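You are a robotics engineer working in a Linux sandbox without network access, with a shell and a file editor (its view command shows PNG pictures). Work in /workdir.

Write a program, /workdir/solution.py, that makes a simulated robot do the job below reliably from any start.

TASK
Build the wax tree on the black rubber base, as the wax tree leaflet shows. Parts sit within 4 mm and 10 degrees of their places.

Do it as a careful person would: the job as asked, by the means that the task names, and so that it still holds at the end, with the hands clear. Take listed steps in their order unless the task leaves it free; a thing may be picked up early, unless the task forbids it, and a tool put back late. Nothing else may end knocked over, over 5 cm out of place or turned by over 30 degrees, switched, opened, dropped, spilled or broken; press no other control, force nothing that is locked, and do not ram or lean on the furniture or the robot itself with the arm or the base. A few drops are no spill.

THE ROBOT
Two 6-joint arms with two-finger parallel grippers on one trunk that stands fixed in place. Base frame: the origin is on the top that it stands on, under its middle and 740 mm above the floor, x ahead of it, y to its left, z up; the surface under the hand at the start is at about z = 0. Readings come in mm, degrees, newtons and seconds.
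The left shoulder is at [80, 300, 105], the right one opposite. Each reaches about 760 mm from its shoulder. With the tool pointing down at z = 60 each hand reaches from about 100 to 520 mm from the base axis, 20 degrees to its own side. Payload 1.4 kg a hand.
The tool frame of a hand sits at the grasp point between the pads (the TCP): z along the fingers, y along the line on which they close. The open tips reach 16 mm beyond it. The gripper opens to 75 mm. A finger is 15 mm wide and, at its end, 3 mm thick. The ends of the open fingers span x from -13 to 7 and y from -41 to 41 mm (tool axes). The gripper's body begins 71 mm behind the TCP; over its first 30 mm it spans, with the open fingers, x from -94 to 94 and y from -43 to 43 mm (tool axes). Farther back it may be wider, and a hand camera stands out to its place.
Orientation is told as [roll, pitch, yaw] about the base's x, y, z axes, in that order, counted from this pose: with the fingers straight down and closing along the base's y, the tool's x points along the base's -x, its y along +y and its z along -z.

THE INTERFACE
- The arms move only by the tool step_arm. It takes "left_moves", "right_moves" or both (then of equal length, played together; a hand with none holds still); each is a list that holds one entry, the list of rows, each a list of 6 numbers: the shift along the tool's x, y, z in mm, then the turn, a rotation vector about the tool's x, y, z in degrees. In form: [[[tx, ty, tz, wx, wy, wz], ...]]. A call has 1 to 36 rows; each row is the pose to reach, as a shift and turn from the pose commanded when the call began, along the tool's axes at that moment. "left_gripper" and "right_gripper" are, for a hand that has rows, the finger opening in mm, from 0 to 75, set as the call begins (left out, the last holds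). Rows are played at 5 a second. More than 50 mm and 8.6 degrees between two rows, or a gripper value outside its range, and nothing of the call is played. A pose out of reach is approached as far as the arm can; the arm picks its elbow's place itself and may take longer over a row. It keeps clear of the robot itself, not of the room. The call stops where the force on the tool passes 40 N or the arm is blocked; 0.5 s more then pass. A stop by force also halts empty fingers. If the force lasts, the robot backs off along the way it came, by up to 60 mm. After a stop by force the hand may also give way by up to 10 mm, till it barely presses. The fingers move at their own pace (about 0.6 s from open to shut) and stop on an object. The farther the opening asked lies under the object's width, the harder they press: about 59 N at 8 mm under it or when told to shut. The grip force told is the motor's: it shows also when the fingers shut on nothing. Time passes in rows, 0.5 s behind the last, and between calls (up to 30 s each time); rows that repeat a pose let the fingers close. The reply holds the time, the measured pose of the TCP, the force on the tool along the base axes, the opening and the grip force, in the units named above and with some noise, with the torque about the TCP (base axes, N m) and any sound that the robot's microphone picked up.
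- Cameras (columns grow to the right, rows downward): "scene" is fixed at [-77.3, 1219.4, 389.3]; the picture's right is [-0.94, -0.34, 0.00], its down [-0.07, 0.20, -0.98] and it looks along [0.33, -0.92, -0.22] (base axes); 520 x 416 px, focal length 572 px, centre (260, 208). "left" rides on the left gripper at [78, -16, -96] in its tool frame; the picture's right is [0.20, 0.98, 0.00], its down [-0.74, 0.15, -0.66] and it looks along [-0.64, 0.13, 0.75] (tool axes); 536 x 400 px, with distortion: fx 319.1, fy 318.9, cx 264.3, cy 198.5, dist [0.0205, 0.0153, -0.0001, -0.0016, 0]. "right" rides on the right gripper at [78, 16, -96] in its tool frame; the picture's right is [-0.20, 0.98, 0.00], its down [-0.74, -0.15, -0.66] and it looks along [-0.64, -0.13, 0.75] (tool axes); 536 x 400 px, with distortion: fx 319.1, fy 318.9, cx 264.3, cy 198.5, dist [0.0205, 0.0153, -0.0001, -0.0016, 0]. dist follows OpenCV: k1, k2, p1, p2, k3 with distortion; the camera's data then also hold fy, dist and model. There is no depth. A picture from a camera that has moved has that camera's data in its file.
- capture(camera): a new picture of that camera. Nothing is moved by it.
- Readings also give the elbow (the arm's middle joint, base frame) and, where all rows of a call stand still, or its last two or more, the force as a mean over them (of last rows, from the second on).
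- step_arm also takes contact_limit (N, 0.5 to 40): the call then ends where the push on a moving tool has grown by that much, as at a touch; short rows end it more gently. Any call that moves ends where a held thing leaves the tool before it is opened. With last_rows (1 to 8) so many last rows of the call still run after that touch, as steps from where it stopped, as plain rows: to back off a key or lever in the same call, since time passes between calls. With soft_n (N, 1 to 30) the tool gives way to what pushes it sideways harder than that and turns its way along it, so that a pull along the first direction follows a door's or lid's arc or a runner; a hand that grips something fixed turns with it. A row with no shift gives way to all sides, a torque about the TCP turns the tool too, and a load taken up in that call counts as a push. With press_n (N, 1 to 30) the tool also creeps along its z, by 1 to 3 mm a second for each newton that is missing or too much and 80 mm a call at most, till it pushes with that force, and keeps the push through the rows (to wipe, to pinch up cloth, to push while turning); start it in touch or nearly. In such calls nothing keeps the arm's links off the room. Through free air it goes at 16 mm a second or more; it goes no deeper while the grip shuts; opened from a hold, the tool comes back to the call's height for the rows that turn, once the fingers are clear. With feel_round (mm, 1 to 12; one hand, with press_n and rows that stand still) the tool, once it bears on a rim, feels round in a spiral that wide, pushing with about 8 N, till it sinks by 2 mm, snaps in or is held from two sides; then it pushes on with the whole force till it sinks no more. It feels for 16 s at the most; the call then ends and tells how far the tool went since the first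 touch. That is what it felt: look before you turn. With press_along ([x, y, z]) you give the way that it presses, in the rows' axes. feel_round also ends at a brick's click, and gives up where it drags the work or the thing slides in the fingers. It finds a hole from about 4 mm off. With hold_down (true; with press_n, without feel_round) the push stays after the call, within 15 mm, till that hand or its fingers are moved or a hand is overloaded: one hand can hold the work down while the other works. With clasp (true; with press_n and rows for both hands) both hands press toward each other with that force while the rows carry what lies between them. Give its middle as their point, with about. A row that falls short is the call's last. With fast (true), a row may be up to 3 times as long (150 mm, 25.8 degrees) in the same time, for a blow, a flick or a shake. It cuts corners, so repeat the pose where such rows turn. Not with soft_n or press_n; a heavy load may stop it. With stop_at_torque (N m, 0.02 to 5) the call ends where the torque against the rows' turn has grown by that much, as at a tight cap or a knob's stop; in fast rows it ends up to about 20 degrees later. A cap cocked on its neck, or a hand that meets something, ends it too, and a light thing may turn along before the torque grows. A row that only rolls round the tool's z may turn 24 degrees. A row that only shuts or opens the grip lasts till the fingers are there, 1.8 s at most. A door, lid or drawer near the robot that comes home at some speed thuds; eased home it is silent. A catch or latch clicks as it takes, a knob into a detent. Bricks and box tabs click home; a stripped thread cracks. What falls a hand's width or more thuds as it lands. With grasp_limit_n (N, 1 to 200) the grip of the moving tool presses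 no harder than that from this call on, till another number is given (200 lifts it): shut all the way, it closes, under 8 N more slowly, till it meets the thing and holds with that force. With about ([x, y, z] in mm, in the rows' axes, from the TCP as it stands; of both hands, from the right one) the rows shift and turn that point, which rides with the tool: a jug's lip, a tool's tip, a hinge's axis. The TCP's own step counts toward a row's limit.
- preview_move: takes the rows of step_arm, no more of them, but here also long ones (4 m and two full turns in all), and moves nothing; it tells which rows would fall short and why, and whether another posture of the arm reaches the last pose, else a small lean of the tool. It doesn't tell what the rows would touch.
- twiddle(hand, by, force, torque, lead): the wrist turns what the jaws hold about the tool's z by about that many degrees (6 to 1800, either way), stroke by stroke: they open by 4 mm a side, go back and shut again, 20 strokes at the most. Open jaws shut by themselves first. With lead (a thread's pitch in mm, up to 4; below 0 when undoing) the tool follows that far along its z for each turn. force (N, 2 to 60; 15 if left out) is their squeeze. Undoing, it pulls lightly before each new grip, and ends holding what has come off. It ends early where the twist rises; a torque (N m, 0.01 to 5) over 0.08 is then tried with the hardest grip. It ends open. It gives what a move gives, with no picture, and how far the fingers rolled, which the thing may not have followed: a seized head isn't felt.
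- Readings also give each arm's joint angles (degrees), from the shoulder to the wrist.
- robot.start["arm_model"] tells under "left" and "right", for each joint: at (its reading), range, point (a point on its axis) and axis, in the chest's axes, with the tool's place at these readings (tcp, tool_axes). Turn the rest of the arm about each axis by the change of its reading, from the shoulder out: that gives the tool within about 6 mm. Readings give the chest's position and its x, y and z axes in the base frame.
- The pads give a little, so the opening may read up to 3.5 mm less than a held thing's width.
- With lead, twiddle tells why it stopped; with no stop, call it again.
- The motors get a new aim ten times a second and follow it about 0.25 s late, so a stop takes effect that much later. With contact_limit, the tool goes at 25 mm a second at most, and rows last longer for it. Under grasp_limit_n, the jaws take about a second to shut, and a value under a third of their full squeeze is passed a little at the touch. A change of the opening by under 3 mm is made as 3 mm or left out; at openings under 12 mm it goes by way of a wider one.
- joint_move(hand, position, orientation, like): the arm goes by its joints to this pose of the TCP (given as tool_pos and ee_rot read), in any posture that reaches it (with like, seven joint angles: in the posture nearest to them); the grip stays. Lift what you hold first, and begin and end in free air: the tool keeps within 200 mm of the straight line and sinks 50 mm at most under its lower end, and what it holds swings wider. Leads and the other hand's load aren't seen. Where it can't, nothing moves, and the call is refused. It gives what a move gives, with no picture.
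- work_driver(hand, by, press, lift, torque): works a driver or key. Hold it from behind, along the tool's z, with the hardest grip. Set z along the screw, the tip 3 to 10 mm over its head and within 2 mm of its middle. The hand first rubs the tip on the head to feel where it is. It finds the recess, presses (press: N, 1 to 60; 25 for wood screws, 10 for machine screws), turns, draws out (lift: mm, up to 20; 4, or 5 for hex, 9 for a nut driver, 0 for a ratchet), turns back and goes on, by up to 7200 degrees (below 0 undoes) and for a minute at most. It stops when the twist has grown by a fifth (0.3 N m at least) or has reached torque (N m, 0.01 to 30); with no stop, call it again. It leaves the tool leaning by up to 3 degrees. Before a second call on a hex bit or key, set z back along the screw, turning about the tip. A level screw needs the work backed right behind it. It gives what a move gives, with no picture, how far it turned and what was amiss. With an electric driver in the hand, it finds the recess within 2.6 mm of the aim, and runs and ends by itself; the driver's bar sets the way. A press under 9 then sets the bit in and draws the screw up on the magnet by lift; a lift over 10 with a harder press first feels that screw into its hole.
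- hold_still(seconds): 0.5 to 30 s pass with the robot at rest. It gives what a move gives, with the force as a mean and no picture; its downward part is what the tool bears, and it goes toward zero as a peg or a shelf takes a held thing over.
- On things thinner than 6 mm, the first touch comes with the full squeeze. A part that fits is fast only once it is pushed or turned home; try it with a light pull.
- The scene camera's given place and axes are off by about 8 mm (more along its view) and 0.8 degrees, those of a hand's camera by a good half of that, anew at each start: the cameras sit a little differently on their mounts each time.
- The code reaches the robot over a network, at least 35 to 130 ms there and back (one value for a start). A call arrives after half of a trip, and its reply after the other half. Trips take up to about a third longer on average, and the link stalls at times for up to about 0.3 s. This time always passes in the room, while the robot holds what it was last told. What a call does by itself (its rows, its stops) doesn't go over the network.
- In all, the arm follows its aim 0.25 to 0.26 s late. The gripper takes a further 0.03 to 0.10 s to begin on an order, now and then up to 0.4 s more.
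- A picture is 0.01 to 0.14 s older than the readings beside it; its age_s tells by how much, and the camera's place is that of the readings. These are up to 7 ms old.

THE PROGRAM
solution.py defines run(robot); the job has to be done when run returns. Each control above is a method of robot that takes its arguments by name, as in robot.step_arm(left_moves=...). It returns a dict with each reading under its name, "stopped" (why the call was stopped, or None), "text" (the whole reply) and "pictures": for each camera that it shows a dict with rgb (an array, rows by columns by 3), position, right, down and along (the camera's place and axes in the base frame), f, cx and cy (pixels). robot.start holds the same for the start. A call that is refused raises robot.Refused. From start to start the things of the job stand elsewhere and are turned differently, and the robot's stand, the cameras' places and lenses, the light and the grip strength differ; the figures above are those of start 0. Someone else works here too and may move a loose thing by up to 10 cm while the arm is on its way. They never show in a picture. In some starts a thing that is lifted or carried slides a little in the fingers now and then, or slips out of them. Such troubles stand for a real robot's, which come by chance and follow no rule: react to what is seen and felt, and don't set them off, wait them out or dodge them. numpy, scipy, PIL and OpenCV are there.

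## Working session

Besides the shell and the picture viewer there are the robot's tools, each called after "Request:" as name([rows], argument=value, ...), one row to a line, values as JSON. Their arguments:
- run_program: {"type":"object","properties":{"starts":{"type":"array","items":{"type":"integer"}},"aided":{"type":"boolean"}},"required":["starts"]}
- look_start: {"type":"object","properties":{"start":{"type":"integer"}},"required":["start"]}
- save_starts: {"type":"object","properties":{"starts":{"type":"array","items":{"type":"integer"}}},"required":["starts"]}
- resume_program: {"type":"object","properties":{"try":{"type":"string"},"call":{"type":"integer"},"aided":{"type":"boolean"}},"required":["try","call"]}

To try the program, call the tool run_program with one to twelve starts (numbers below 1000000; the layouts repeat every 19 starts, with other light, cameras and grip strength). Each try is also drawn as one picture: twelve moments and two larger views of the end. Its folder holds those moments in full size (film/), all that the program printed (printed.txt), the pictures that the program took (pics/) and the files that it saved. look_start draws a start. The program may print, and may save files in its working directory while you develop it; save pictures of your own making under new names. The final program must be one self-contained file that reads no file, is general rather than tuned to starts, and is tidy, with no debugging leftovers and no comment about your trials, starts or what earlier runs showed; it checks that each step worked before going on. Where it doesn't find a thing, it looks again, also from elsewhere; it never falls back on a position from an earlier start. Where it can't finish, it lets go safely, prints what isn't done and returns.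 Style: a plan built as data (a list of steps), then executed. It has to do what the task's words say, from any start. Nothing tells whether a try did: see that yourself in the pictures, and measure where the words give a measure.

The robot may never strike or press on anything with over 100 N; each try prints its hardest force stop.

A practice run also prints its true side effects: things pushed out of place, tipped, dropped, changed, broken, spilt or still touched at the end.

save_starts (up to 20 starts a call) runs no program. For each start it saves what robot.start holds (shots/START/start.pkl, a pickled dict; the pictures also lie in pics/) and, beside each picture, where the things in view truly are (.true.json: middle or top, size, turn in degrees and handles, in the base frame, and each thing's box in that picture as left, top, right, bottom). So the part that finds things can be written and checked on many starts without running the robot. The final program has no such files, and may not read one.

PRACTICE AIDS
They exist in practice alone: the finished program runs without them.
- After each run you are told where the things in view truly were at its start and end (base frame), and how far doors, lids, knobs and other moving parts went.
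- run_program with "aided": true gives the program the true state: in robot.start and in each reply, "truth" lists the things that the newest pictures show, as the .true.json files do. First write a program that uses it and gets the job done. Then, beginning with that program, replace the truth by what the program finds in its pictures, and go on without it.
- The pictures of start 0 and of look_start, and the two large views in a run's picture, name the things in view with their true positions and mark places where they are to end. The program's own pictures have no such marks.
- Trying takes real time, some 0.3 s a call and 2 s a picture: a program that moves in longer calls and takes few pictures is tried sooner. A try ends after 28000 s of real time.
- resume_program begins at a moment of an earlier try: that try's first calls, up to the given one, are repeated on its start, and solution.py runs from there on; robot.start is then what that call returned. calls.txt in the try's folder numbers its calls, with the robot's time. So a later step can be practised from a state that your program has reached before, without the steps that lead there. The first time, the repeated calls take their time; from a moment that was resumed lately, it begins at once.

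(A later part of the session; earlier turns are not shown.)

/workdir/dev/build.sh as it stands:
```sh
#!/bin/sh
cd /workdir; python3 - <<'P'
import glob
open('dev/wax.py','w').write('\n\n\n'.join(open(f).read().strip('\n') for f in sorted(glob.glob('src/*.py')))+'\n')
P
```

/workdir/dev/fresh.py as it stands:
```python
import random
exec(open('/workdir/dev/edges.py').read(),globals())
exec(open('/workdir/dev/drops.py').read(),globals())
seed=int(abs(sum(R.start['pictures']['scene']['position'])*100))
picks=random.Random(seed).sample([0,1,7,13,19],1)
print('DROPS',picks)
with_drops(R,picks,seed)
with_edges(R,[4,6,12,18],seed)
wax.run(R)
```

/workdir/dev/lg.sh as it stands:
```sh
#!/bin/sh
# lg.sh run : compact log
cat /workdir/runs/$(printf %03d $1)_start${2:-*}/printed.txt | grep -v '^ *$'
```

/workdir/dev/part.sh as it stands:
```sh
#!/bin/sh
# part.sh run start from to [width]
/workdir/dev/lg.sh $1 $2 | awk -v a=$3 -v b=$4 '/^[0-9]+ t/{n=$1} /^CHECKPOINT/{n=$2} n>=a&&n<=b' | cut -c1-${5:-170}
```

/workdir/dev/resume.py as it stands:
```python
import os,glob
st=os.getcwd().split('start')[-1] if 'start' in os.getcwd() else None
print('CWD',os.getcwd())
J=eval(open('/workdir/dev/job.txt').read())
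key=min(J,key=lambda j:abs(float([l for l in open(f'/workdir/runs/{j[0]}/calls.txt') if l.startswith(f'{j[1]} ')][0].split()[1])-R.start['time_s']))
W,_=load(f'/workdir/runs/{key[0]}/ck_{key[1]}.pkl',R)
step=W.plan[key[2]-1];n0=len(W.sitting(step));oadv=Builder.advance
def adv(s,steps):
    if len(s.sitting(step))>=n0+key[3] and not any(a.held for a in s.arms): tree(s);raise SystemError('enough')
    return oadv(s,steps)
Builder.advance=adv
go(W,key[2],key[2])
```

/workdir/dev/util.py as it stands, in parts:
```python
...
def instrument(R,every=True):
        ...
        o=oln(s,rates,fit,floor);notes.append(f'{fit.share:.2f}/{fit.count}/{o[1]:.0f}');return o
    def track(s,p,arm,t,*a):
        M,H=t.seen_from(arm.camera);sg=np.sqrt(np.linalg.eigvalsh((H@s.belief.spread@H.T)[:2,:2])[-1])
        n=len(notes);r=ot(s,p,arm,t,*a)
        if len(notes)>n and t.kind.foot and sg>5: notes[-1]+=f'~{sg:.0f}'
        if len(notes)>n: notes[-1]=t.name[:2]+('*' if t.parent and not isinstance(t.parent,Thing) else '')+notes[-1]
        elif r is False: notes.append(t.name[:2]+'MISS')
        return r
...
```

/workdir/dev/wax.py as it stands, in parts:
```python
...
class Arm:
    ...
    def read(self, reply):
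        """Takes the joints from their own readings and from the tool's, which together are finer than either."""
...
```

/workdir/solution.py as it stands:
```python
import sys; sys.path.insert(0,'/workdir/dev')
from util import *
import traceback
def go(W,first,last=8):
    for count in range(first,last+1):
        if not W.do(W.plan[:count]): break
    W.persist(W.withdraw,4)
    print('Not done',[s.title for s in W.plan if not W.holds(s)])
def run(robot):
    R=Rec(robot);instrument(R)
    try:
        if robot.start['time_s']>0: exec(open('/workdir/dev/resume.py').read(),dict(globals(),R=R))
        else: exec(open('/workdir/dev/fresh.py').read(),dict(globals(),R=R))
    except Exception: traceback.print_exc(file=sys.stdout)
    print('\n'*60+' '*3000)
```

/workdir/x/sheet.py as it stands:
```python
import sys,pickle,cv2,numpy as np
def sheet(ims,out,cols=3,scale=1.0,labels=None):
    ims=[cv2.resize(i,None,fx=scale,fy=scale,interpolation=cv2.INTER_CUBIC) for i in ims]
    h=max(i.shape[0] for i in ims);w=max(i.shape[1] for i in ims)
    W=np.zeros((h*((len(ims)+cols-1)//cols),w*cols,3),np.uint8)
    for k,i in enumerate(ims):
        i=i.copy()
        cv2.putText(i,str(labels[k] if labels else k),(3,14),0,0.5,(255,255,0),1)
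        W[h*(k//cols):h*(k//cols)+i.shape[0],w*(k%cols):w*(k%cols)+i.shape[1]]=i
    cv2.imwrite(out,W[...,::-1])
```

```bash
cd /workdir; sed -i 's/def track(s,p,arm,t,\*a):/def track(s,p,arm,t,*a,**k):/; s/r=ot(s,p,arm,t,\*a)/r=ot(s,p,arm,t,*a,**k)/' dev/util.py; sh dev/part.sh 85 167 483 600 130 | grep -v "^[0-9]* t\|error\|nudge" | awk '/in seat/{l=$0;next}{if(l)print l;l="";print}' | cut -c1-140
```

```text
in hand [-0.26 -0.31  0.09 -1.07  0.47  0.89]
      glide right [37. 10. 85. 79. -7. 53.] err [-0.13 -0.06  0.15 -0.27  0.11  0.27] [ 295. -102.  157.] F [0.1 0.7 0.5]
      glide right [35. 21. 77. 73. -7. 29.] err [ 0.12 -0.03 -0.18 -0.    0.07  0.28] [351. -91. 132.] F [0.6 0.7 0.4]
      in seat [ 0.74 -1.85 53.9  -0.22  0.17  0.3 ] sd [0.35 0.17 0.34] on [ 353.41  -61.62   37.91    0.02    0.27 -106.33]
   !! 488 ["left joints allow a turn about the tool's z of: [100.0, -160.0]"]
      glide left [-19. -23. 110.  69. -15.  24.] err [ 0.01  0.04  0.15 -0.32  0.06 -0.06] [253. 212. 181.] F [ 0.5 -0.2  0.2]
      glide left [-37. -19. 124.  58. -36.  61.] err [ 0.25  0.02  0.02 -0.01 -0.17 -0.02] [202. 111. 121.] F [ 0.5 -0.4 -0.6]
      in seat [ 0.68 -1.85 53.9  -0.26  0.07  0.74] sd [0.21 0.15 0.19] on [ 353.44  -61.58   37.9     0.02    0.22 -106.6 ]
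      glide right [35. 20. 88. 62. -7. 30.] err [ 0.14  0.22 -0.14  0.09  0.25  0.09] [351. -90.  92.] F [1.  1.  0.6]
      in seat [-0.31 -0.36 11.31  0.36  1.26  1.94] sd [0.24 0.08 0.28] on [ 353.56  -61.56   37.91   -0.06    0.14 -107.29]
      SINK 6.5 [ 0.02  1.04  0.04 -0.01  0.01  0.05] F [ 0.6 -1.1  0.6]
      in seat [0.36 0.17 5.11 1.07 0.39 2.4 ] sd [0.46 0.14 0.29] on [ 353.52  -61.59   37.84   -0.25    0.5  -107.96]
      grip (np.float64(11.0),) 10.6 0.1
      grip (np.float64(19.7),) 19.5 0.1
      in seat [ 0.58  0.4  -0.07  0.67 -0.69  3.18] sd [0.38 0.16 0.25] on [ 353.51  -61.6    37.81   -0.11    0.55 -108.05]
      glide right [35. 21. 76. 74. -7. 29.] err [ 0.02 -0.22  0.29  0.06 -0.01 -0.03] [349. -92. 136.] F [-0.1 -0.5  0. ]
      in seat [ 0.49  0.44  0.02  0.77 -0.28  3.2 ] sd [0.34 0.13 0.19] on [ 353.56  -61.62   37.82   -0.2     0.49 -107.99]
CHECKPOINT 525
TREE bu -0/0 | wh +2/0 | ri -8/6 +3/1 +24/8 +3/6
choose cost 47  7.0 s
PICK 525 right ring(139.2,-142.0,2.0 y-178 l84.2 e5 m0) width 22 tilt 57
      glide left [-19. -23. 110.  69. -15.  24.] err [-0.11 -0.04 -0.13  0.09  0.08 -0.05] [251. 212. 183.] F [ 0.7 -0.4  0.7]
      glide left [  0. -28. 110.  84.   0.   0.] err [-0.29 -0.06 -0.19 -0.13 -0.1   0.  ] [197. 302. 188.] F [0.5 0.6 0.1]
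      glide right [ 76.  19. 102.  84.  -7. -17.] err [-0.01  0.02  0.07  0.65 -0.13 -0.06] [ 138. -113.   83.] F [ 0.3  0.6 -0.3]
      glide right [ 76.  22. 106.  77.  -7. -17.] err [-0.02  0.12 -0.01 -0.25  0.07  0.1 ] [ 138. -112.   49.] F [ 0.2  0.  -0.1]
      glide right [ 76.  25. 109.  71.  -8. -17.] err [ 0.09 -0.24  0.29 -0.49  0.12  0.2 ] [ 138. -113.   20.] F [-0.4 -1.2  1. ]
      grip (0,) 19.8 26.2
      glide right [ 76.  20. 103.  83.  -7. -18.] err [ 0.06 -0.03 -0.06  0.44 -0.08 -0.12] [ 137. -114.   75.] F [-1.   0.7  0.6]
in hand [ 0.37  1.3  -0.24  5.16 -1.58  3.98]
      glide right [ 63.  -1. 111.  57. -14.  -3.] err [-0.02  0.1  -0.22  0.08  0.08  0.08] [216. -79. 101.] F [-0.3  0.9 -0.1]
      glide right [ 49. -20. 135.  12. -21.  13.] err [-0.17 -0.03 -0.23 -0.34  0.07  0.05] [312. -77. 126.] F [ 0.3  0.8 -0.6]
      in seat [ 0.54  1.38 53.49  0.24  0.17  0.19] sd [0.16 0.42 0.14] on [ 353.63  -61.64   37.83   -0.13    0.51 -107.99]
      glide left [-33.  24.  64.  70. -11.  25.] err [-0.12  0.05 -0.32 -0.14  0.02 -0.01] [404.  63. 175.] F [ 0.1 -0.5  0.1]
      in seat [ 0.53  1.01 53.33  1.9   0.12  0.94] sd [0.13 0.17 0.1 ] on [ 353.66  -61.66   37.81   -0.11    0.48 -108.03]
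      glide right [ 50. -18. 145.  -3. -23.  13.] err [-0.15 -0.1  -0.01 -0.1   0.22 -0.04] [313. -77.  87.] F [ 1.1  0.3 -0.3]
      in seat [ 0.42 -0.53 12.01 -0.31 -1.52  2.78] sd [0.06 0.13 0.05] on [ 353.78  -61.62   37.74   -0.01    0.4  -107.89]
      SINK 7.2 [-0.08  1.34  0.03 -0.    0.09  0.  ] F [-0.6  0.   0.4]
      in seat [ 0.18  0.28  4.47  1.3  -0.88  2.29] sd [0.12 0.2  0.11] on [ 353.52  -61.76   37.55    0.27    0.38 -107.1 ]
      grip (np.float64(23.1),) 23.0 0.2
      grip (np.float64(31.8),) 32.0 0.0
      in seat [ 0.37  0.54 -0.09 -0.82  0.75  0.15] sd [0.15 0.34 0.12] on [ 353.48  -61.76   37.71    0.45    0.35 -107.17]
      glide right [ 50. -21. 137.   9. -23.  14.] err [-0.14 -0.49  0.32  0.2   0.19 -0.11] [311. -79. 125.] F [ 0.8 -1.3  0.2]
      in seat [ 0.29  0.36 -0.12  2.9   0.98  2.84] sd [0.12 0.2  0.11] on [ 353.55  -61.78   37.77    0.34    0.26 -107.1 ]
TREE bu -0/0 | wh +3/0 | ri -8/7 +3/3 +3/1 +22/7 +3/7
Traceback (most recent call last):
  File "solution.py", line 12, in run
    if robot.start['time_s']>0: exec(open('/workdir/dev/resume.py').read(),dict(globals(),R=R))
                                ~~~~^^^^^^^^^^^^^^^^^^^^^^^^^^^^^^^^^^^^^^^^^^^^^^^^^^^^^^^^^^^
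  File "<string>", line 12, in <module>
  File "solution.py", line 6, in go
    if not W.do(W.plan[:count]): break
           ~~~~^^^^^^^^^^^^^^^^
  File "/workdir/dev/wax.py", line 2216, in do
    return self.persist(attempt, steps[-1].count + self.SPARE_TRIES)
           ~~~~~~~~~~~~^^^^^^^^^^^^^^^^^^^^^^^^^^^^^^^^^^^^^^^^^^^^^
  File "/workdir/dev/wax.py", line 2195, in persist
    if action():
       ~~~~~~^^
  File "/workdir/dev/wax.py", line 2214, in attempt
    return self.advance(hopeful)
           ~~~~~~~~~~~~^^^^^^^^^
  File "<string>", line 9, in adv
SystemError: enough
```

Request:
resume_program(try="083_start160", call=327, aided=true)

```text
start 160: the program ran to its end; ended at 548 s after 82 calls; force stops 0; side effects: none; picture: runs/086_start160/film.png
truly, at the start (base frame, mm): rubber sprue base middle [377.0, 256.0, 13.0], turned 135.0 degrees; wax sprue button middle [214.0, 349.0, 21.0], turned -143.0 degrees; wax runner wheel middle [358.0, 563.0, 29.0], turned -80.0 degrees; wax ring pattern middle [130.0, 64.0, 24.0], turned -101.0 degrees; wax ring pattern middle [175.0, 56.0, 24.0], turned -101.0 degrees; wax ring pattern middle [220.0, 48.0, 24.0], turned -101.0 degrees; wax ring pattern middle [265.0, 39.0, 24.0], turned -101.0 degrees; wax ring pattern middle [311.0, 31.0, 24.0], turned -101.0 degrees; wax runner wheel middle [140.0, 556.0, 29.0], turned -177.0 degrees; wax crescent pattern middle [139.0, 114.0, 20.0], turned -101.0 degrees; wax crescent pattern middle [184.0, 105.0, 20.0], turned -101.0 degrees; wax crescent pattern middle [229.0, 97.0, 20.0], turned -101.0 degrees; wax crescent pattern middle [275.0, 88.0, 20.0], turned -101.0 degrees; wax crescent pattern middle [320.0, 80.0, 20.0],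 turned -101.0 degrees; wax runner wheel middle [497.0, 541.0, 29.0], turned -14.0 degrees; wax drop pattern middle [260.0, 413.0, 24.0], turned -89.0 degrees
truly, at the end (base frame, mm): rubber sprue base middle [377.0, 256.0, 13.0], turned 135.0 degrees; wax sprue button middle [376.0, 256.0, 29.0], turned 138.0 degrees; wax runner wheel middle [358.0, 563.0, 29.0], turned -80.0 degrees; wax ring pattern middle [346.0, 252.0, 60.0], turned -80.0 degrees; wax ring pattern middle [175.0, 56.0, 24.0], turned -101.0 degrees; wax ring pattern middle [405.0, 242.0, 60.0], turned 68.0 degrees; wax ring pattern middle [265.0, 39.0, 24.0], turned -101.0 degrees; wax ring pattern middle [360.0, 284.0, 60.0], turned 27.0 degrees; wax runner wheel middle [378.0, 258.0, 67.0], turned 135.0 degrees; wax crescent pattern middle [139.0, 114.0, 20.0], turned -101.0 degrees; wax crescent pattern middle [184.0, 105.0, 20.0], turned -101.0 degrees; wax crescent pattern middle [229.0, 97.0, 20.0], turned -101.0 degrees; wax crescent pattern middle [275.0, 88.0, 20.0], turned -101.0 degrees; wax crescent pattern middle [320.0, 80.0, 20.0], turned -101.0 degrees; wax runner wheel middle [497.0, 541.0, 29.0], turned -14.0 degrees; wax drop pattern middle [260.0, 413.0, 24.0], turned -89.0 degrees
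```

```bash
cd /workdir; sh dev/part.sh 86 160 327 400 150 | grep -v "error\|nudge" | head -70
```

```text
CHECKPOINT 327
TREE bu -0/0 | wh -0/0 | ri +5/4 +1/1
   !! 328 ["left joints allow a turn about the tool's z of: [110.0, -130.0]"]
      glide left [ -9. -36. 148.   5. -11.   9.] err [ 0.17  0.07  0.14 -0.93  0.13 -0.05] [358. 232. 132.] F [ 1.   0.4 -0.5]
329 t432.9 look l wh1.00/64/2 ri1.00/32/5 ri*0.91/68/2 ri0.98/55/9 le1.00/69/1
      in seat [-2.38 -1.53 55.55  0.49  4.35  0.08] sd [0.71 0.19 0.16] on [370.98 258.68  37.92  -0.11  -0.07 -43.88]
   !! 330 ["right joints allow a turn about the tool's z of: [60.0, -60.0]"]
      glide right [-30. -43. 110.  84.  -0.   0.] err [ 0.31  0.12  0.   -0.32 -0.01 -0.13] [ 166. -367.  222.] F [1.2 0.7 0. ]
      glide right [ -0. -43. 110.  83.   0.  -1.] err [ 0.54  0.1   0.08 -0.    0.44 -0.11] [ 185. -300.  221.] F [0.7 0.6 0.1]
      glide right [ 45. -28. 110.  84.   1.   1.] err [-0.08 -0.   -0.01  0.34  0.21  0.41] [ 159. -191.  190.] F [ 1.2 -0.2  0.4]
      glide right [ 41.  39.  58.  47.  18. -23.] err [ 0.04 -0.45  0.57 -0.39 -0.07  0.03] [438.  95. 131.] F [1.1 0.8 0.3]
334 t446.6 look l wh1.00/64/13 ri0.94/33/2 ri*0.90/71/3 ri0.96/57/6 le1.00/70/10
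      in seat [-2.39 -1.59 55.41  0.58  5.31  0.01] sd [0.59 0.16 0.14] on [371.   258.83  37.93  -0.08  -0.09 -43.85]
RESPIN 335 ring [ -3.   -17.27  -7.76]
335 t446.6 look r le1.00/98/0 ba1.00/43/1 wh0.97/97/1 ri*ri*0.94/63/0~7 ri0.94/36/4 ri0.74/36/1 dr1.00/18/1
      in seat [  6.53  -4.44  55.16  -3.6  -12.27  -9.67] sd [0.44 0.99 0.26] on [371.02 258.84  37.93  -0.09  -0.09 -43.85]
      glide left [-16. -36. 171. -33.   4.   0.] err [-0.26  0.2  -0.5  -0.37  0.08  0.08] [360. 227.  95.] F [2.2 0.8 0.7]
337 t449.6 look l wh0.83/229/2 ri0.99/81/5 bu1.00/29/1 ri*0.96/80/11 ri0.86/97/5 le1.00/48/0
      in seat [-4.6   3.42 20.13  1.71  2.65 -4.42] sd [0.28 0.12 0.13] on [371.06 258.76  37.94  -0.06  -0.14 -43.84]
338 t449.6 look r le1.00/98/0 ba1.00/42/0 wh0.92/84/0 ri*0.96/56/1 ri0.94/35/4 ri0.77/22/4 dr1.00/16/1
      in seat [-4.83  3.4  20.15  1.7   2.77 -4.3 ] sd [0.16 0.11 0.11] on [371.05 258.83  37.94  -0.06  -0.14 -43.87]
340 t451.5 look l wh0.85/228/2 ri0.98/85/3 bu0.97/34/0 ri*0.91/76/3 ri0.86/97/3 le1.00/49/2
      in seat [-5.4   0.61 19.04  1.91  2.4  -3.63] sd [0.21 0.1  0.11] on [371.06 258.85  37.93  -0.03  -0.16 -43.86]
341 t451.5 look r le1.00/98/0 ba1.00/42/1 wh0.93/83/0 ri*0.98/51/2 ri0.94/35/3 ri0.79/24/3 dr1.00/16/1
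      in seat [-5.3   0.61 19.02  1.9   2.46 -3.54] sd [0.15 0.09 0.09] on [371.07 258.87  37.93  -0.04  -0.16 -43.88]
343 t453.4 look l wh0.83/230/2 ri0.96/85/2 bu0.97/33/0 ri*0.92/78/2 ri0.93/95/3 le1.00/49/1
      in seat [-5.31  0.6  19.05  1.9   2.4  -3.71] sd [0.21 0.09 0.1 ] on [371.07 258.87  37.92  -0.02  -0.17 -43.87]
344 t453.4 look r le1.00/98/0 ba1.00/42/0 wh0.93/83/0 ri*0.96/53/3 ri1.00/33/2 ri0.75/24/3 dr1.00/16/1
      in seat [-5.33  0.6  19.04  1.88  2.45 -3.63] sd [0.14 0.08 0.09] on [371.07 258.86  37.92  -0.02  -0.17 -43.89]
346 t455.2 look l wh0.86/228/2 ri0.97/79/2 bu0.97/34/0 ri*0.91/79/2 ri0.94/95/6 le1.00/49/1
      in seat [-4.85  0.57 18.91  1.89  2.35 -3.73] sd [0.2  0.08 0.09] on [371.05 258.84  37.92  -0.01  -0.18 -43.87]
347 t455.2 look r le1.00/98/0 ba1.00/42/0 wh0.90/83/0 ri*0.98/53/4 ri0.97/33/2 ri0.73/22/3 dr1.00/16/1
      in seat [-4.96  0.56 18.92  1.88  2.38 -3.66] sd [0.13 0.07 0.08] on [371.05 258.85  37.91  -0.01  -0.18 -43.89]
349 t457.1 look l wh0.85/226/1 ri0.98/82/2 bu0.97/31/0 ri*0.89/76/2 ri0.91/96/4 le1.00/49/1
      in seat [-5.05  0.54 18.83  1.91  2.38 -3.71] sd [0.19 0.08 0.08] on [371.07 258.85  37.92  -0.    -0.18 -43.88]
350 t457.1 look r le1.00/98/0 ba1.00/42/0 wh0.90/83/0 ri*0.96/53/3 ri1.00/33/2 ri0.73/22/3 dr1.00/16/1
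      in seat [-4.96  0.54 18.82  1.9   2.41 -3.67] sd [0.13 0.07 0.08] on [371.07 258.88  37.91  -0.01  -0.18 -43.89]
Trying again: the left hand does not come to rest at its goal.
      grip (0,) 7.6 39.3
      glide left [-16. -43. 161. -17.   5.  -0.] err [ 0.08 -0.4  -0.17  1.02 -0.13  0.08] [358. 231. 138.] F [-0.2  0.5 -0.5]
354 t461.3 look l wh0.95/59/1 ri0.97/33/4 ri*0.95/72/1~6 ri0.76/25/4
356 t462.2 look r le1.00/99/0 ba1.00/42/0 wh0.96/94/0 ri*0.85/62/24 ri0.97/35/2 ri0.71/38/1 dr1.00/18/1
CHECKPOINT 356
TREE bu +0/0 | wh +2/0 | ri +6/5 +1/1
      glide right [ 45. -28. 110.  85.   1.   1.] err [ 0.43  0.1  -0.01 -0.15 -0.    0.47] [ 159. -189.  190.] F [ 0.4 -0.1  0.5]
      glide right [ -0. -43. 110.  84.   0.   0.] err [ 0.03  0.06  0.26 -0.75 -0.47 -0.12] [ 186. -303.  222.] F [ 0.4 -0.8 -0.7]
      glide right [ -0. -28. 110.  84.   0.   0.] err [ 0.08  0.01 -0.38 -0.29 -0.13  0.19] [ 212. -301.  192.] F [ 0.6 -0.2  0.6]
      glide left [-16. -45. 152.  -5.   5.  -0.] err [-0.02  0.08 -0.3   0.01 -0.01 -0.  ] [359. 230. 180.] F [-0.2  0.6 -0.2]
      glide left [ 67.  10. 100.  60. -25.   7.] err [ 0.13  0.11 -0.12 -0.08  0.14  0.16] [234. 559. 107.] F [ 0.2 -0.5 -0.3]
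      glide left [ 67.  18. 104.  60. -31.   8.] err [ 0.04 -0.1   0.04  0.41  0.11  0.21] [241. 532.  64.] F [ 0.5  0.6 -0.8]
363 t481.5 look l ri*0.93/70/7 wh0.96/148/3 wh0.98/102/0
      glide left [ 67.  21. 110.  51. -31.   8.] err [ 0.12 -0.38  0.36  0.1   0.15 -0.41] [242. 529.  23.] F [-0.2  0.6 -0.9]
      grip (np.float64(10.899999999999999),) 10.7 0.2
      grip (np.float64(19.6),) 19.6 0.0
      glide left [ 69.  19. 106.  58. -31.  10.] err [-0.08 -0.11  0.39 -0.26 -0.16 -0.02] [230. 534.  44.] F [0.1 0.2 0.1]
      glide left [ 69.  17. 101.  65. -31.  10.] err [-0.09  0.08  0.2  -0.07  0.02 -0.11] [230. 533.  78.] F [ 0.9 -0.2 -0.6]
369 t490.1 look l wh0.91/122/1 wh0.96/99/0 dr1.00/14/1
      glide left [60.  9. 95. 81.  0.  0.] err [ 0.49  0.07 -0.41  0.35 -0.29  0.37] [180. 511. 131.] F [0.7 0.4 0.3]
371 t493.1 look l wh0.85/47/2 wh1.00/17/1 dr1.00/15/1 0.95/85/0 NEW ['ring(231.8,499.6,2.5 y170 l83.6 e1 m0)']
      glide left [58.  5. 99. 79.  3. 41.] err [-0.18  0.02  0.38 -0.37  0.   -0.38] [151. 524. 126.] F [-0.1 -1.1 -0.3]
373 t497.1 look l st1.00/44/2 wh0.91/92/1 dr1.00/25/1 dr1.00/26/0 dr1.00/24/1 ri0.92/84/0
CHECKPOINT 373
TREE bu +0/0 | wh +2/0 | ri +6/5 +1/1
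choose cost 52  5.3 s
PICK 373 left ring(231.7,499.4,3.1 y170 l86.0 e2 m0) width 22 tilt 58
      glide left [ 59.  30.  82.  85.  -7. -19.] err [ 0.06 -0.13  0.23  0.23 -0.1   0.18] [234. 526.  83.] F [-1.   0.1 -0.3]
375 t506.6 look l wh0.85/159/2 ri0.97/104/4
      glide left [ 59.  36.  83.  84.  -7. -20.] err [ 0.22 -0.07  0.2  -0.58 -0.03 -0.16] [236. 529.  49.] F [-0.7  1.3  0.9]
377 t508.4 look l wh0.90/142/1 ri0.90/128/1
      glide left [ 59.  40.  84.  80.  -7. -20.] err [ 0.14 -0.29  0.29 -0.31 -0.01 -0.08] [236. 528.  22.] F [-1.  -1.8  0. ]
```

```bash
cd /workdir && sh dev/build.sh && wc dev/wax.py && awk 'length>132' dev/wax.py | wc -l && grep -n -i -E "open\(|pickle|truth|debug|imwrite|save|start [0-9]|trial|TODO" dev/wax.py | head -20
```

```text
  2244  14650 118216 dev/wax.py
0
```

```bash
cd /workdir && ls; cat src/j_plan.py
```

```text
dev
final_candidate_1.py
final_candidate_2.py
final_candidate_3.py
final_candidate_4.py
pics
runs
shots
solution.py
src
src_020
src_021
src_025
src_030
src_041
src_044
src_048
src_071
src_077
src_082
start0
v
x
# ---------------------------------------------------------------- the job

Step = namedtuple('Step', 'title part count level seats play')
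Step.__doc__ = """Sets some parts of one kind. The seats are poses on the part of the trunk at that level, where the base is
at 0. A part that is twisted by more than the play gets straightened."""

CUPS = [spoke @ shift([0, CUP_CIRCLE, 3.4]) for spoke in SPOKES]
PLAN = [
    Step('set the sprue button into the base', 'button', 1, 0, [shift(8.1 * Z)], 60),
    Step('set the first wheel on the button', 'wheel', 1, 1, [shift(30 * Z) @ turn(yaw * Z) for yaw in range(0, 72, 6)], 8),
    Step('set the rings into the first wheel', 'ring', 5, 2, CUPS, 6),
    Step('set the second wheel on the first', 'wheel', 1, 2, [shift(46 * Z)], 4),
    Step('set the crescents into the second wheel', 'crescent', 5, 3, CUPS, 6),
    Step('set the third wheel on the second', 'wheel', 1, 3, [shift(46 * Z)], 4),
    Step('set the drops into the third wheel', 'drop', 5, 4, CUPS, 6),
    Step('set the star on top', 'star', 1, 4, [shift(46 * Z) @ spoke for spoke in SPOKES], 7),
]


class Builder(Fitter):
    """Works through a plan, and sets right what goes wrong on the way."""

    SPARE_TRIES, TOUCH_UPS, SWEEPS, DEAD_ENDS = 25, 2, 4, 3

    def __init__(self, robot, plan):
        super().__init__(robot)
        self.plan, self.reopened = plan, set()
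        self.touch_ups, self.detours, self.sweeps, self.dead_ends = Counter(), Counter(), Counter(), Counter()

    def trunk(self):
        """The base and the parts that are stacked on its axis, from below."""
        bases = sorted(self.loose('base'), key=lambda base: (len(self.borne(base)), len(base.sights)))[-1:]
        parts = [thing for base in bases for thing in self.borne(base) if not thing.kind.foot]
        return bases + sorted(parts, key=lambda thing: len(thing.stack()))

    def seats(self, step):
        """A step's seats. All along the trunk they are in line with the first wheel."""
        trunk = self.trunk()
        return [Seat(parent, pose, step.play, trunk[2] if step.count == 1 and step.level > 2 else None)
                for parent in trunk[step.level:][:1] for pose in step.seats]

    def cover(self, step):
        """The parts of the trunk that lie over a step's parts."""
        return self.trunk()[step.level + 1 + (step.count == 1):]

    def sitting(self, step):
        """The parts that a step has set so far, with their seats."""
        seats = self.seats(step)
        return {thing: min(seats, key=lambda seat: seat.distance(thing))
                for thing in self.things if seats and thing.parent is seats[0].parent and thing.name == step.part}

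    def free(self, step):
        taken = self.sitting(step).values()
        return [seat for seat in self.seats(step) if len(taken) < step.count and not any(seat.pose is each.pose for each in taken)]

    def holds(self, step):
        return sum(seat.holds(thing) for thing, seat in self.sitting(step).items()) == step.count

    def askew(self, step):
        """The parts of a step that are worth setting right, with their seats. One that is out of bounds gets twice the tries,
        and is worth taking a single part off the tree again."""
        cover = self.cover(step)
        if cover and (self.borne(cover[0]) or step.title in self.reopened or self.holds(step)):
            return {}

        def need(thing, seat):
            return seat.skews(thing) if seat.has_home(thing) and seat.holds(thing) else 2

        return {thing: seat for thing, seat in self.sitting(step).items()
                if self.touch_ups[thing] < self.TOUCH_UPS * need(thing, seat)}

    def supply(self, step):
        """The parts off the tree that may serve in a step. A wheel that bears patterns belongs to their tier."""
        patterns = [each.part for each in self.plan if each.level == step.level + 1]
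        things = [thing for thing in self.things if thing.name == step.part and thing.proven and not thing.stack()[1:]]
        return ([thing for thing in things if any(each.name in patterns for each in self.borne(thing))]
                or [thing for thing in things if not self.borne(thing)])

    def missing(self, steps):
        """What has yet to be found for some steps."""
        wanted = Counter(['base'] + [step.part for step in steps for _ in range(step.count)])
        return wanted - Counter(thing.name for thing in self.things if thing.proven and (thing.parent or not thing.misses))

    def outlook(self, step, seat):
        """How awkward the patterns of the later steps will be if this step's part goes into a seat."""
        cost = 0
        for later in self.plan:
            if later.count > 1 and self.loose(later.part):
                parts = sorted(self.loose(later.part), key=lambda thing: thing.pose[0, 3])
                thing, tier = parts[len(parts) // 2], seat.pose @ shift(46 * (later.level - step.level - 1) * Z)
                transfers = self.transfers(thing, thing.pose, [Seat(seat.parent, tier @ pose) for pose in later.seats])
                cost += sum(min(transfer.cost, 60) ** 2 / 30 for transfer in transfers)
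        return cost

    def rescue(self, step, thing):
        """The next transfer for a part that is hard to bring. It may go by way of the table, or another may make room for it."""
        sitting, free = self.sitting(step), self.free(step)
        moves = {tenant: cheapest(self.transfers(tenant, tenant.place(), free)) for tenant in sitting}
        seats = free + [seat._replace(tenant=tenant) for tenant, seat in sitting.items() if moves[tenant].cost < self.AWKWARD]
        relay = self.relay(thing, seats)
        relay = relay._replace(cost=relay.cost + self.AWKWARD / 2 * self.detours[thing])
        best = cheapest(self.transfers(thing, thing.place(), seats) + [relay])
        return moves.get(best.seat and best.seat.tenant, best)

    def choose(self, step):
        """The next transfer: the easiest where there is a choice, and the hardest first where all have to be made.
        If there seem to be too many patterns, those count that were seen the most."""
        things = sorted(self.supply(step), key=lambda thing: -len(thing.sights))[:len(self.free(step)) if step.count > 1 else None]
        best = cheapest(self.rescue(step, thing) for thing in things if thing.kind.foot and fallen(thing.pose))
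        if best.cost < np.inf:
            return best
        table = [self.transfers(thing, thing.place(), self.free(step)) for thing in things]
        by_seat, by_thing = ([best for best in map(cheapest, rows) if best.cost < self.AWKWARD] for rows in (zip(*table), table))
        if not by_seat:
            return cheapest(self.rescue(step, thing) for thing in things)
        if step.count > 1:
            return max(by_seat + by_thing, key=lambda transfer: transfer.cost)
        return min(by_seat, key=lambda transfer: transfer.cost + (len(by_seat) > 1 and self.outlook(step, transfer.seat)))

    def places_for(self, thing, steps):
        return [seat for step in steps if thing in self.supply(step) and not self.cover(step) for seat in self.free(step)]

    def removal(self):
        """The transfer that takes the top of the trunk down to the table."""
        top = self.trunk()[-1]
        return cheapest(self.transfers(top, top.place(), self.rests(top, np.eye(4))))

    def cramped(self, step, thing):
        """Whether a part has fallen into a tight spot, from which it is hard to take."""
        return (fallen(thing.pose) and self.space(thing.middle()[None], self.obstacles([thing]))[0] < 25
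                and self.rescue(step, thing).cost > self.AWKWARD)

    def dislodge(self, step, things):
        """Sweeps one of some parts of a step out of its spot. Tells whether it did."""
        swept = self.sweeps[step.title] < self.SWEEPS and any(map(self.sweep, things))
        self.sweeps[step.title] += swept
        return swept

    def bring(self, step):
        """Brings one of a step's parts; what covers its seats has to come off first, and one in a tight spot has to come out."""
        transfer = NO_TRANSFER
        if self.supply(step) and self.cover(step):
            transfer = self.removal()
        elif self.supply(step) and self.free(step):
            if self.dislodge(step, (thing for thing in self.supply(step) if self.cramped(step, thing))):
                return
            transfer = self.choose(step)
            if transfer.cost > 4 * self.AWKWARD and step.count == 1 and self.dislodge(step, self.supply(step)):
                return
        if transfer.cost == np.inf:
            self.dead_ends[step.title] += 1
            raise Trouble(f'no way is seen to {step.title}')
        self.move(*transfer[1:])
        self.detours[transfer.thing] += not transfer.seat.parent

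    def touch_up(self, step):
        """Makes a move to set one of a step's parts right, if that is called for and can be done. Tells whether it did."""
        for thing, seat in self.askew(step).items():
            if self.cover(step):
                self.reopened.add(step.title)
                transfer = self.removal()
                if transfer.cost < self.AWKWARD:
                    self.move(*transfer[1:])
                return True
            home, place, grips = seat.has_home(thing), thing.place(), None
            if home and thing.kind.foot:
                place = seat.midway(thing)
                grips = [next(self.grips(thing.kind, place))]
            transfer, = self.transfers(thing, place, [seat], grips)
            if transfer.cost < (self.AWKWARD if home and seat.holds(thing) else np.inf):
                self.touch_ups[thing] += 1
                (self.straighten if home else self.move)(*transfer[1:])
                return True
        return False

    def advance(self, steps):
        """Makes the next move that some steps need. Tells whether they need none."""
        due = [step for step in steps if len(self.sitting(step)) < step.count][:1]
        for arm in self.arms:
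            if arm.held:
                self.deliver(arm, self.places_for(arm.held, due))
                return False
        for step in steps:
            if step in due:
                self.bring(step)
                return False
            if self.touch_up(step):
                return False
        return True

    def recover(self):
        """Gets the hands clear after a mishap, feels whether they still hold anything, and looks for what is gone."""
        for arm in self.arms:
            if arm.held:
                arm.grip(0)
                arm.held.loosen(self.jolt(arm.held))
                if arm.opening < 2:
                    self.lose(arm, self.places_for(arm.held, self.plan))
            balls = self.obstacles(self.load(arm))
            if self.clearance(arm, arm.joints[None], arm.opening, balls)[0] < 15 or arm.tool.place()[2, 3] < 70:
                arm.lift(45)
            arm.settle()
            self.look(arm, explore=True)
        self.survey(lambda: not self.missing(self.plan), self.MOST_VIEWS // 5)

    def persist(self, action, tries):
        """Repeats an action till it succeeds, and recovers from its troubles. Tells whether it did."""
        for _ in range(tries):
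            try:
                if action():
                    return True
            except (Trouble, self.robot.Refused) as trouble:
                print(f'Trying again: {trouble}.')
                with suppress(Trouble, self.robot.Refused):
                    self.recover()
        return False

    def take_stock(self):
        self.survey(lambda: self.loose('leaflet') and not self.missing(self.plan))
        return not self.missing(self.plan)

    def do(self, steps):
        """Does the last of some steps, and sees to it that the earlier ones still hold."""
        def attempt():
            hopeful = [step for step in steps if self.dead_ends[step.title] < self.DEAD_ENDS]
            self.survey(lambda: not self.missing(hopeful), self.MOST_VIEWS // (3 if any(map(self.supply, hopeful)) else 1))
            if not self.missing(self.plan):
                self.losses.clear()
            return self.advance(hopeful)

        return self.persist(attempt, steps[-1].count + self.SPARE_TRIES)

    def withdraw(self):
        """Puts down what a hand still holds, and folds the arms."""
        for arm in self.arms:
            if arm.held:
                self.deliver(arm, [])
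            self.travel(arm, TUCKED)
        return True

    def build(self):
        """Gives the steps that are not done."""
        for arm in self.arms:
            arm.settle()
            self.look(arm, explore=True)
        self.persist(self.take_stock, 3)
        for count in range(1, len(self.plan) + 1):
            if not self.do(self.plan[:count]):
                break
        self.persist(self.withdraw, 4)
        return [step for step in self.plan if not self.holds(step)]


def run(robot):
    undone = Builder(robot, PLAN).build()
    for step in undone:
        print(f'Not done: {step.title}.')
    if not undone:
        print('The wax tree stands as the leaflet shows it.')
```

```bash
cd /workdir && cp dev/wax.py final_candidate_5.py && cp dev/wax.py solution.py && rm -rf src_087 && cp -r src src_087 && python -m pyflakes solution.py 2>&1 | head; python -c "import ast;ast.parse(open('solution.py').read())"; head -40 solution.py
```

```text
python3.13: No module named pyflakes
"""Builds the wax tree on the rubber base.

The arms are soft and their readings are off by degrees, so all is done by eye: the outlines of the parts are fitted in
the hand cameras' pictures, one Kalman filter holds the parts' poses and the arms' errors, and a hand is nudged until the
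part that it holds is seen to be in place. Lengths are in mm, angles in degrees.
"""
import itertools
from collections import Counter, namedtuple
from contextlib import suppress

import cv2
import numpy as np
from scipy.linalg import block_diag
from scipy.sparse.csgraph import dijkstra
from scipy.spatial import ConvexHull
from scipy.spatial.distance import cdist
from scipy.spatial.transform import Rotation


class Trouble(Exception):
    """A step did not work out."""


class Astray(Trouble):
    """A hand did not quite get to its goal."""


# ---------------------------------------------------------------- geometry

X, Y, Z = np.eye(3)
RAD = np.pi / 180
norm, inv = np.linalg.norm, np.linalg.inv


def unit(v):
    return v / np.maximum(norm(v, axis=-1, keepdims=True), 1e-9)


def wrap(angle, period=360):
    return (angle + period / 2) % period - period / 2
```

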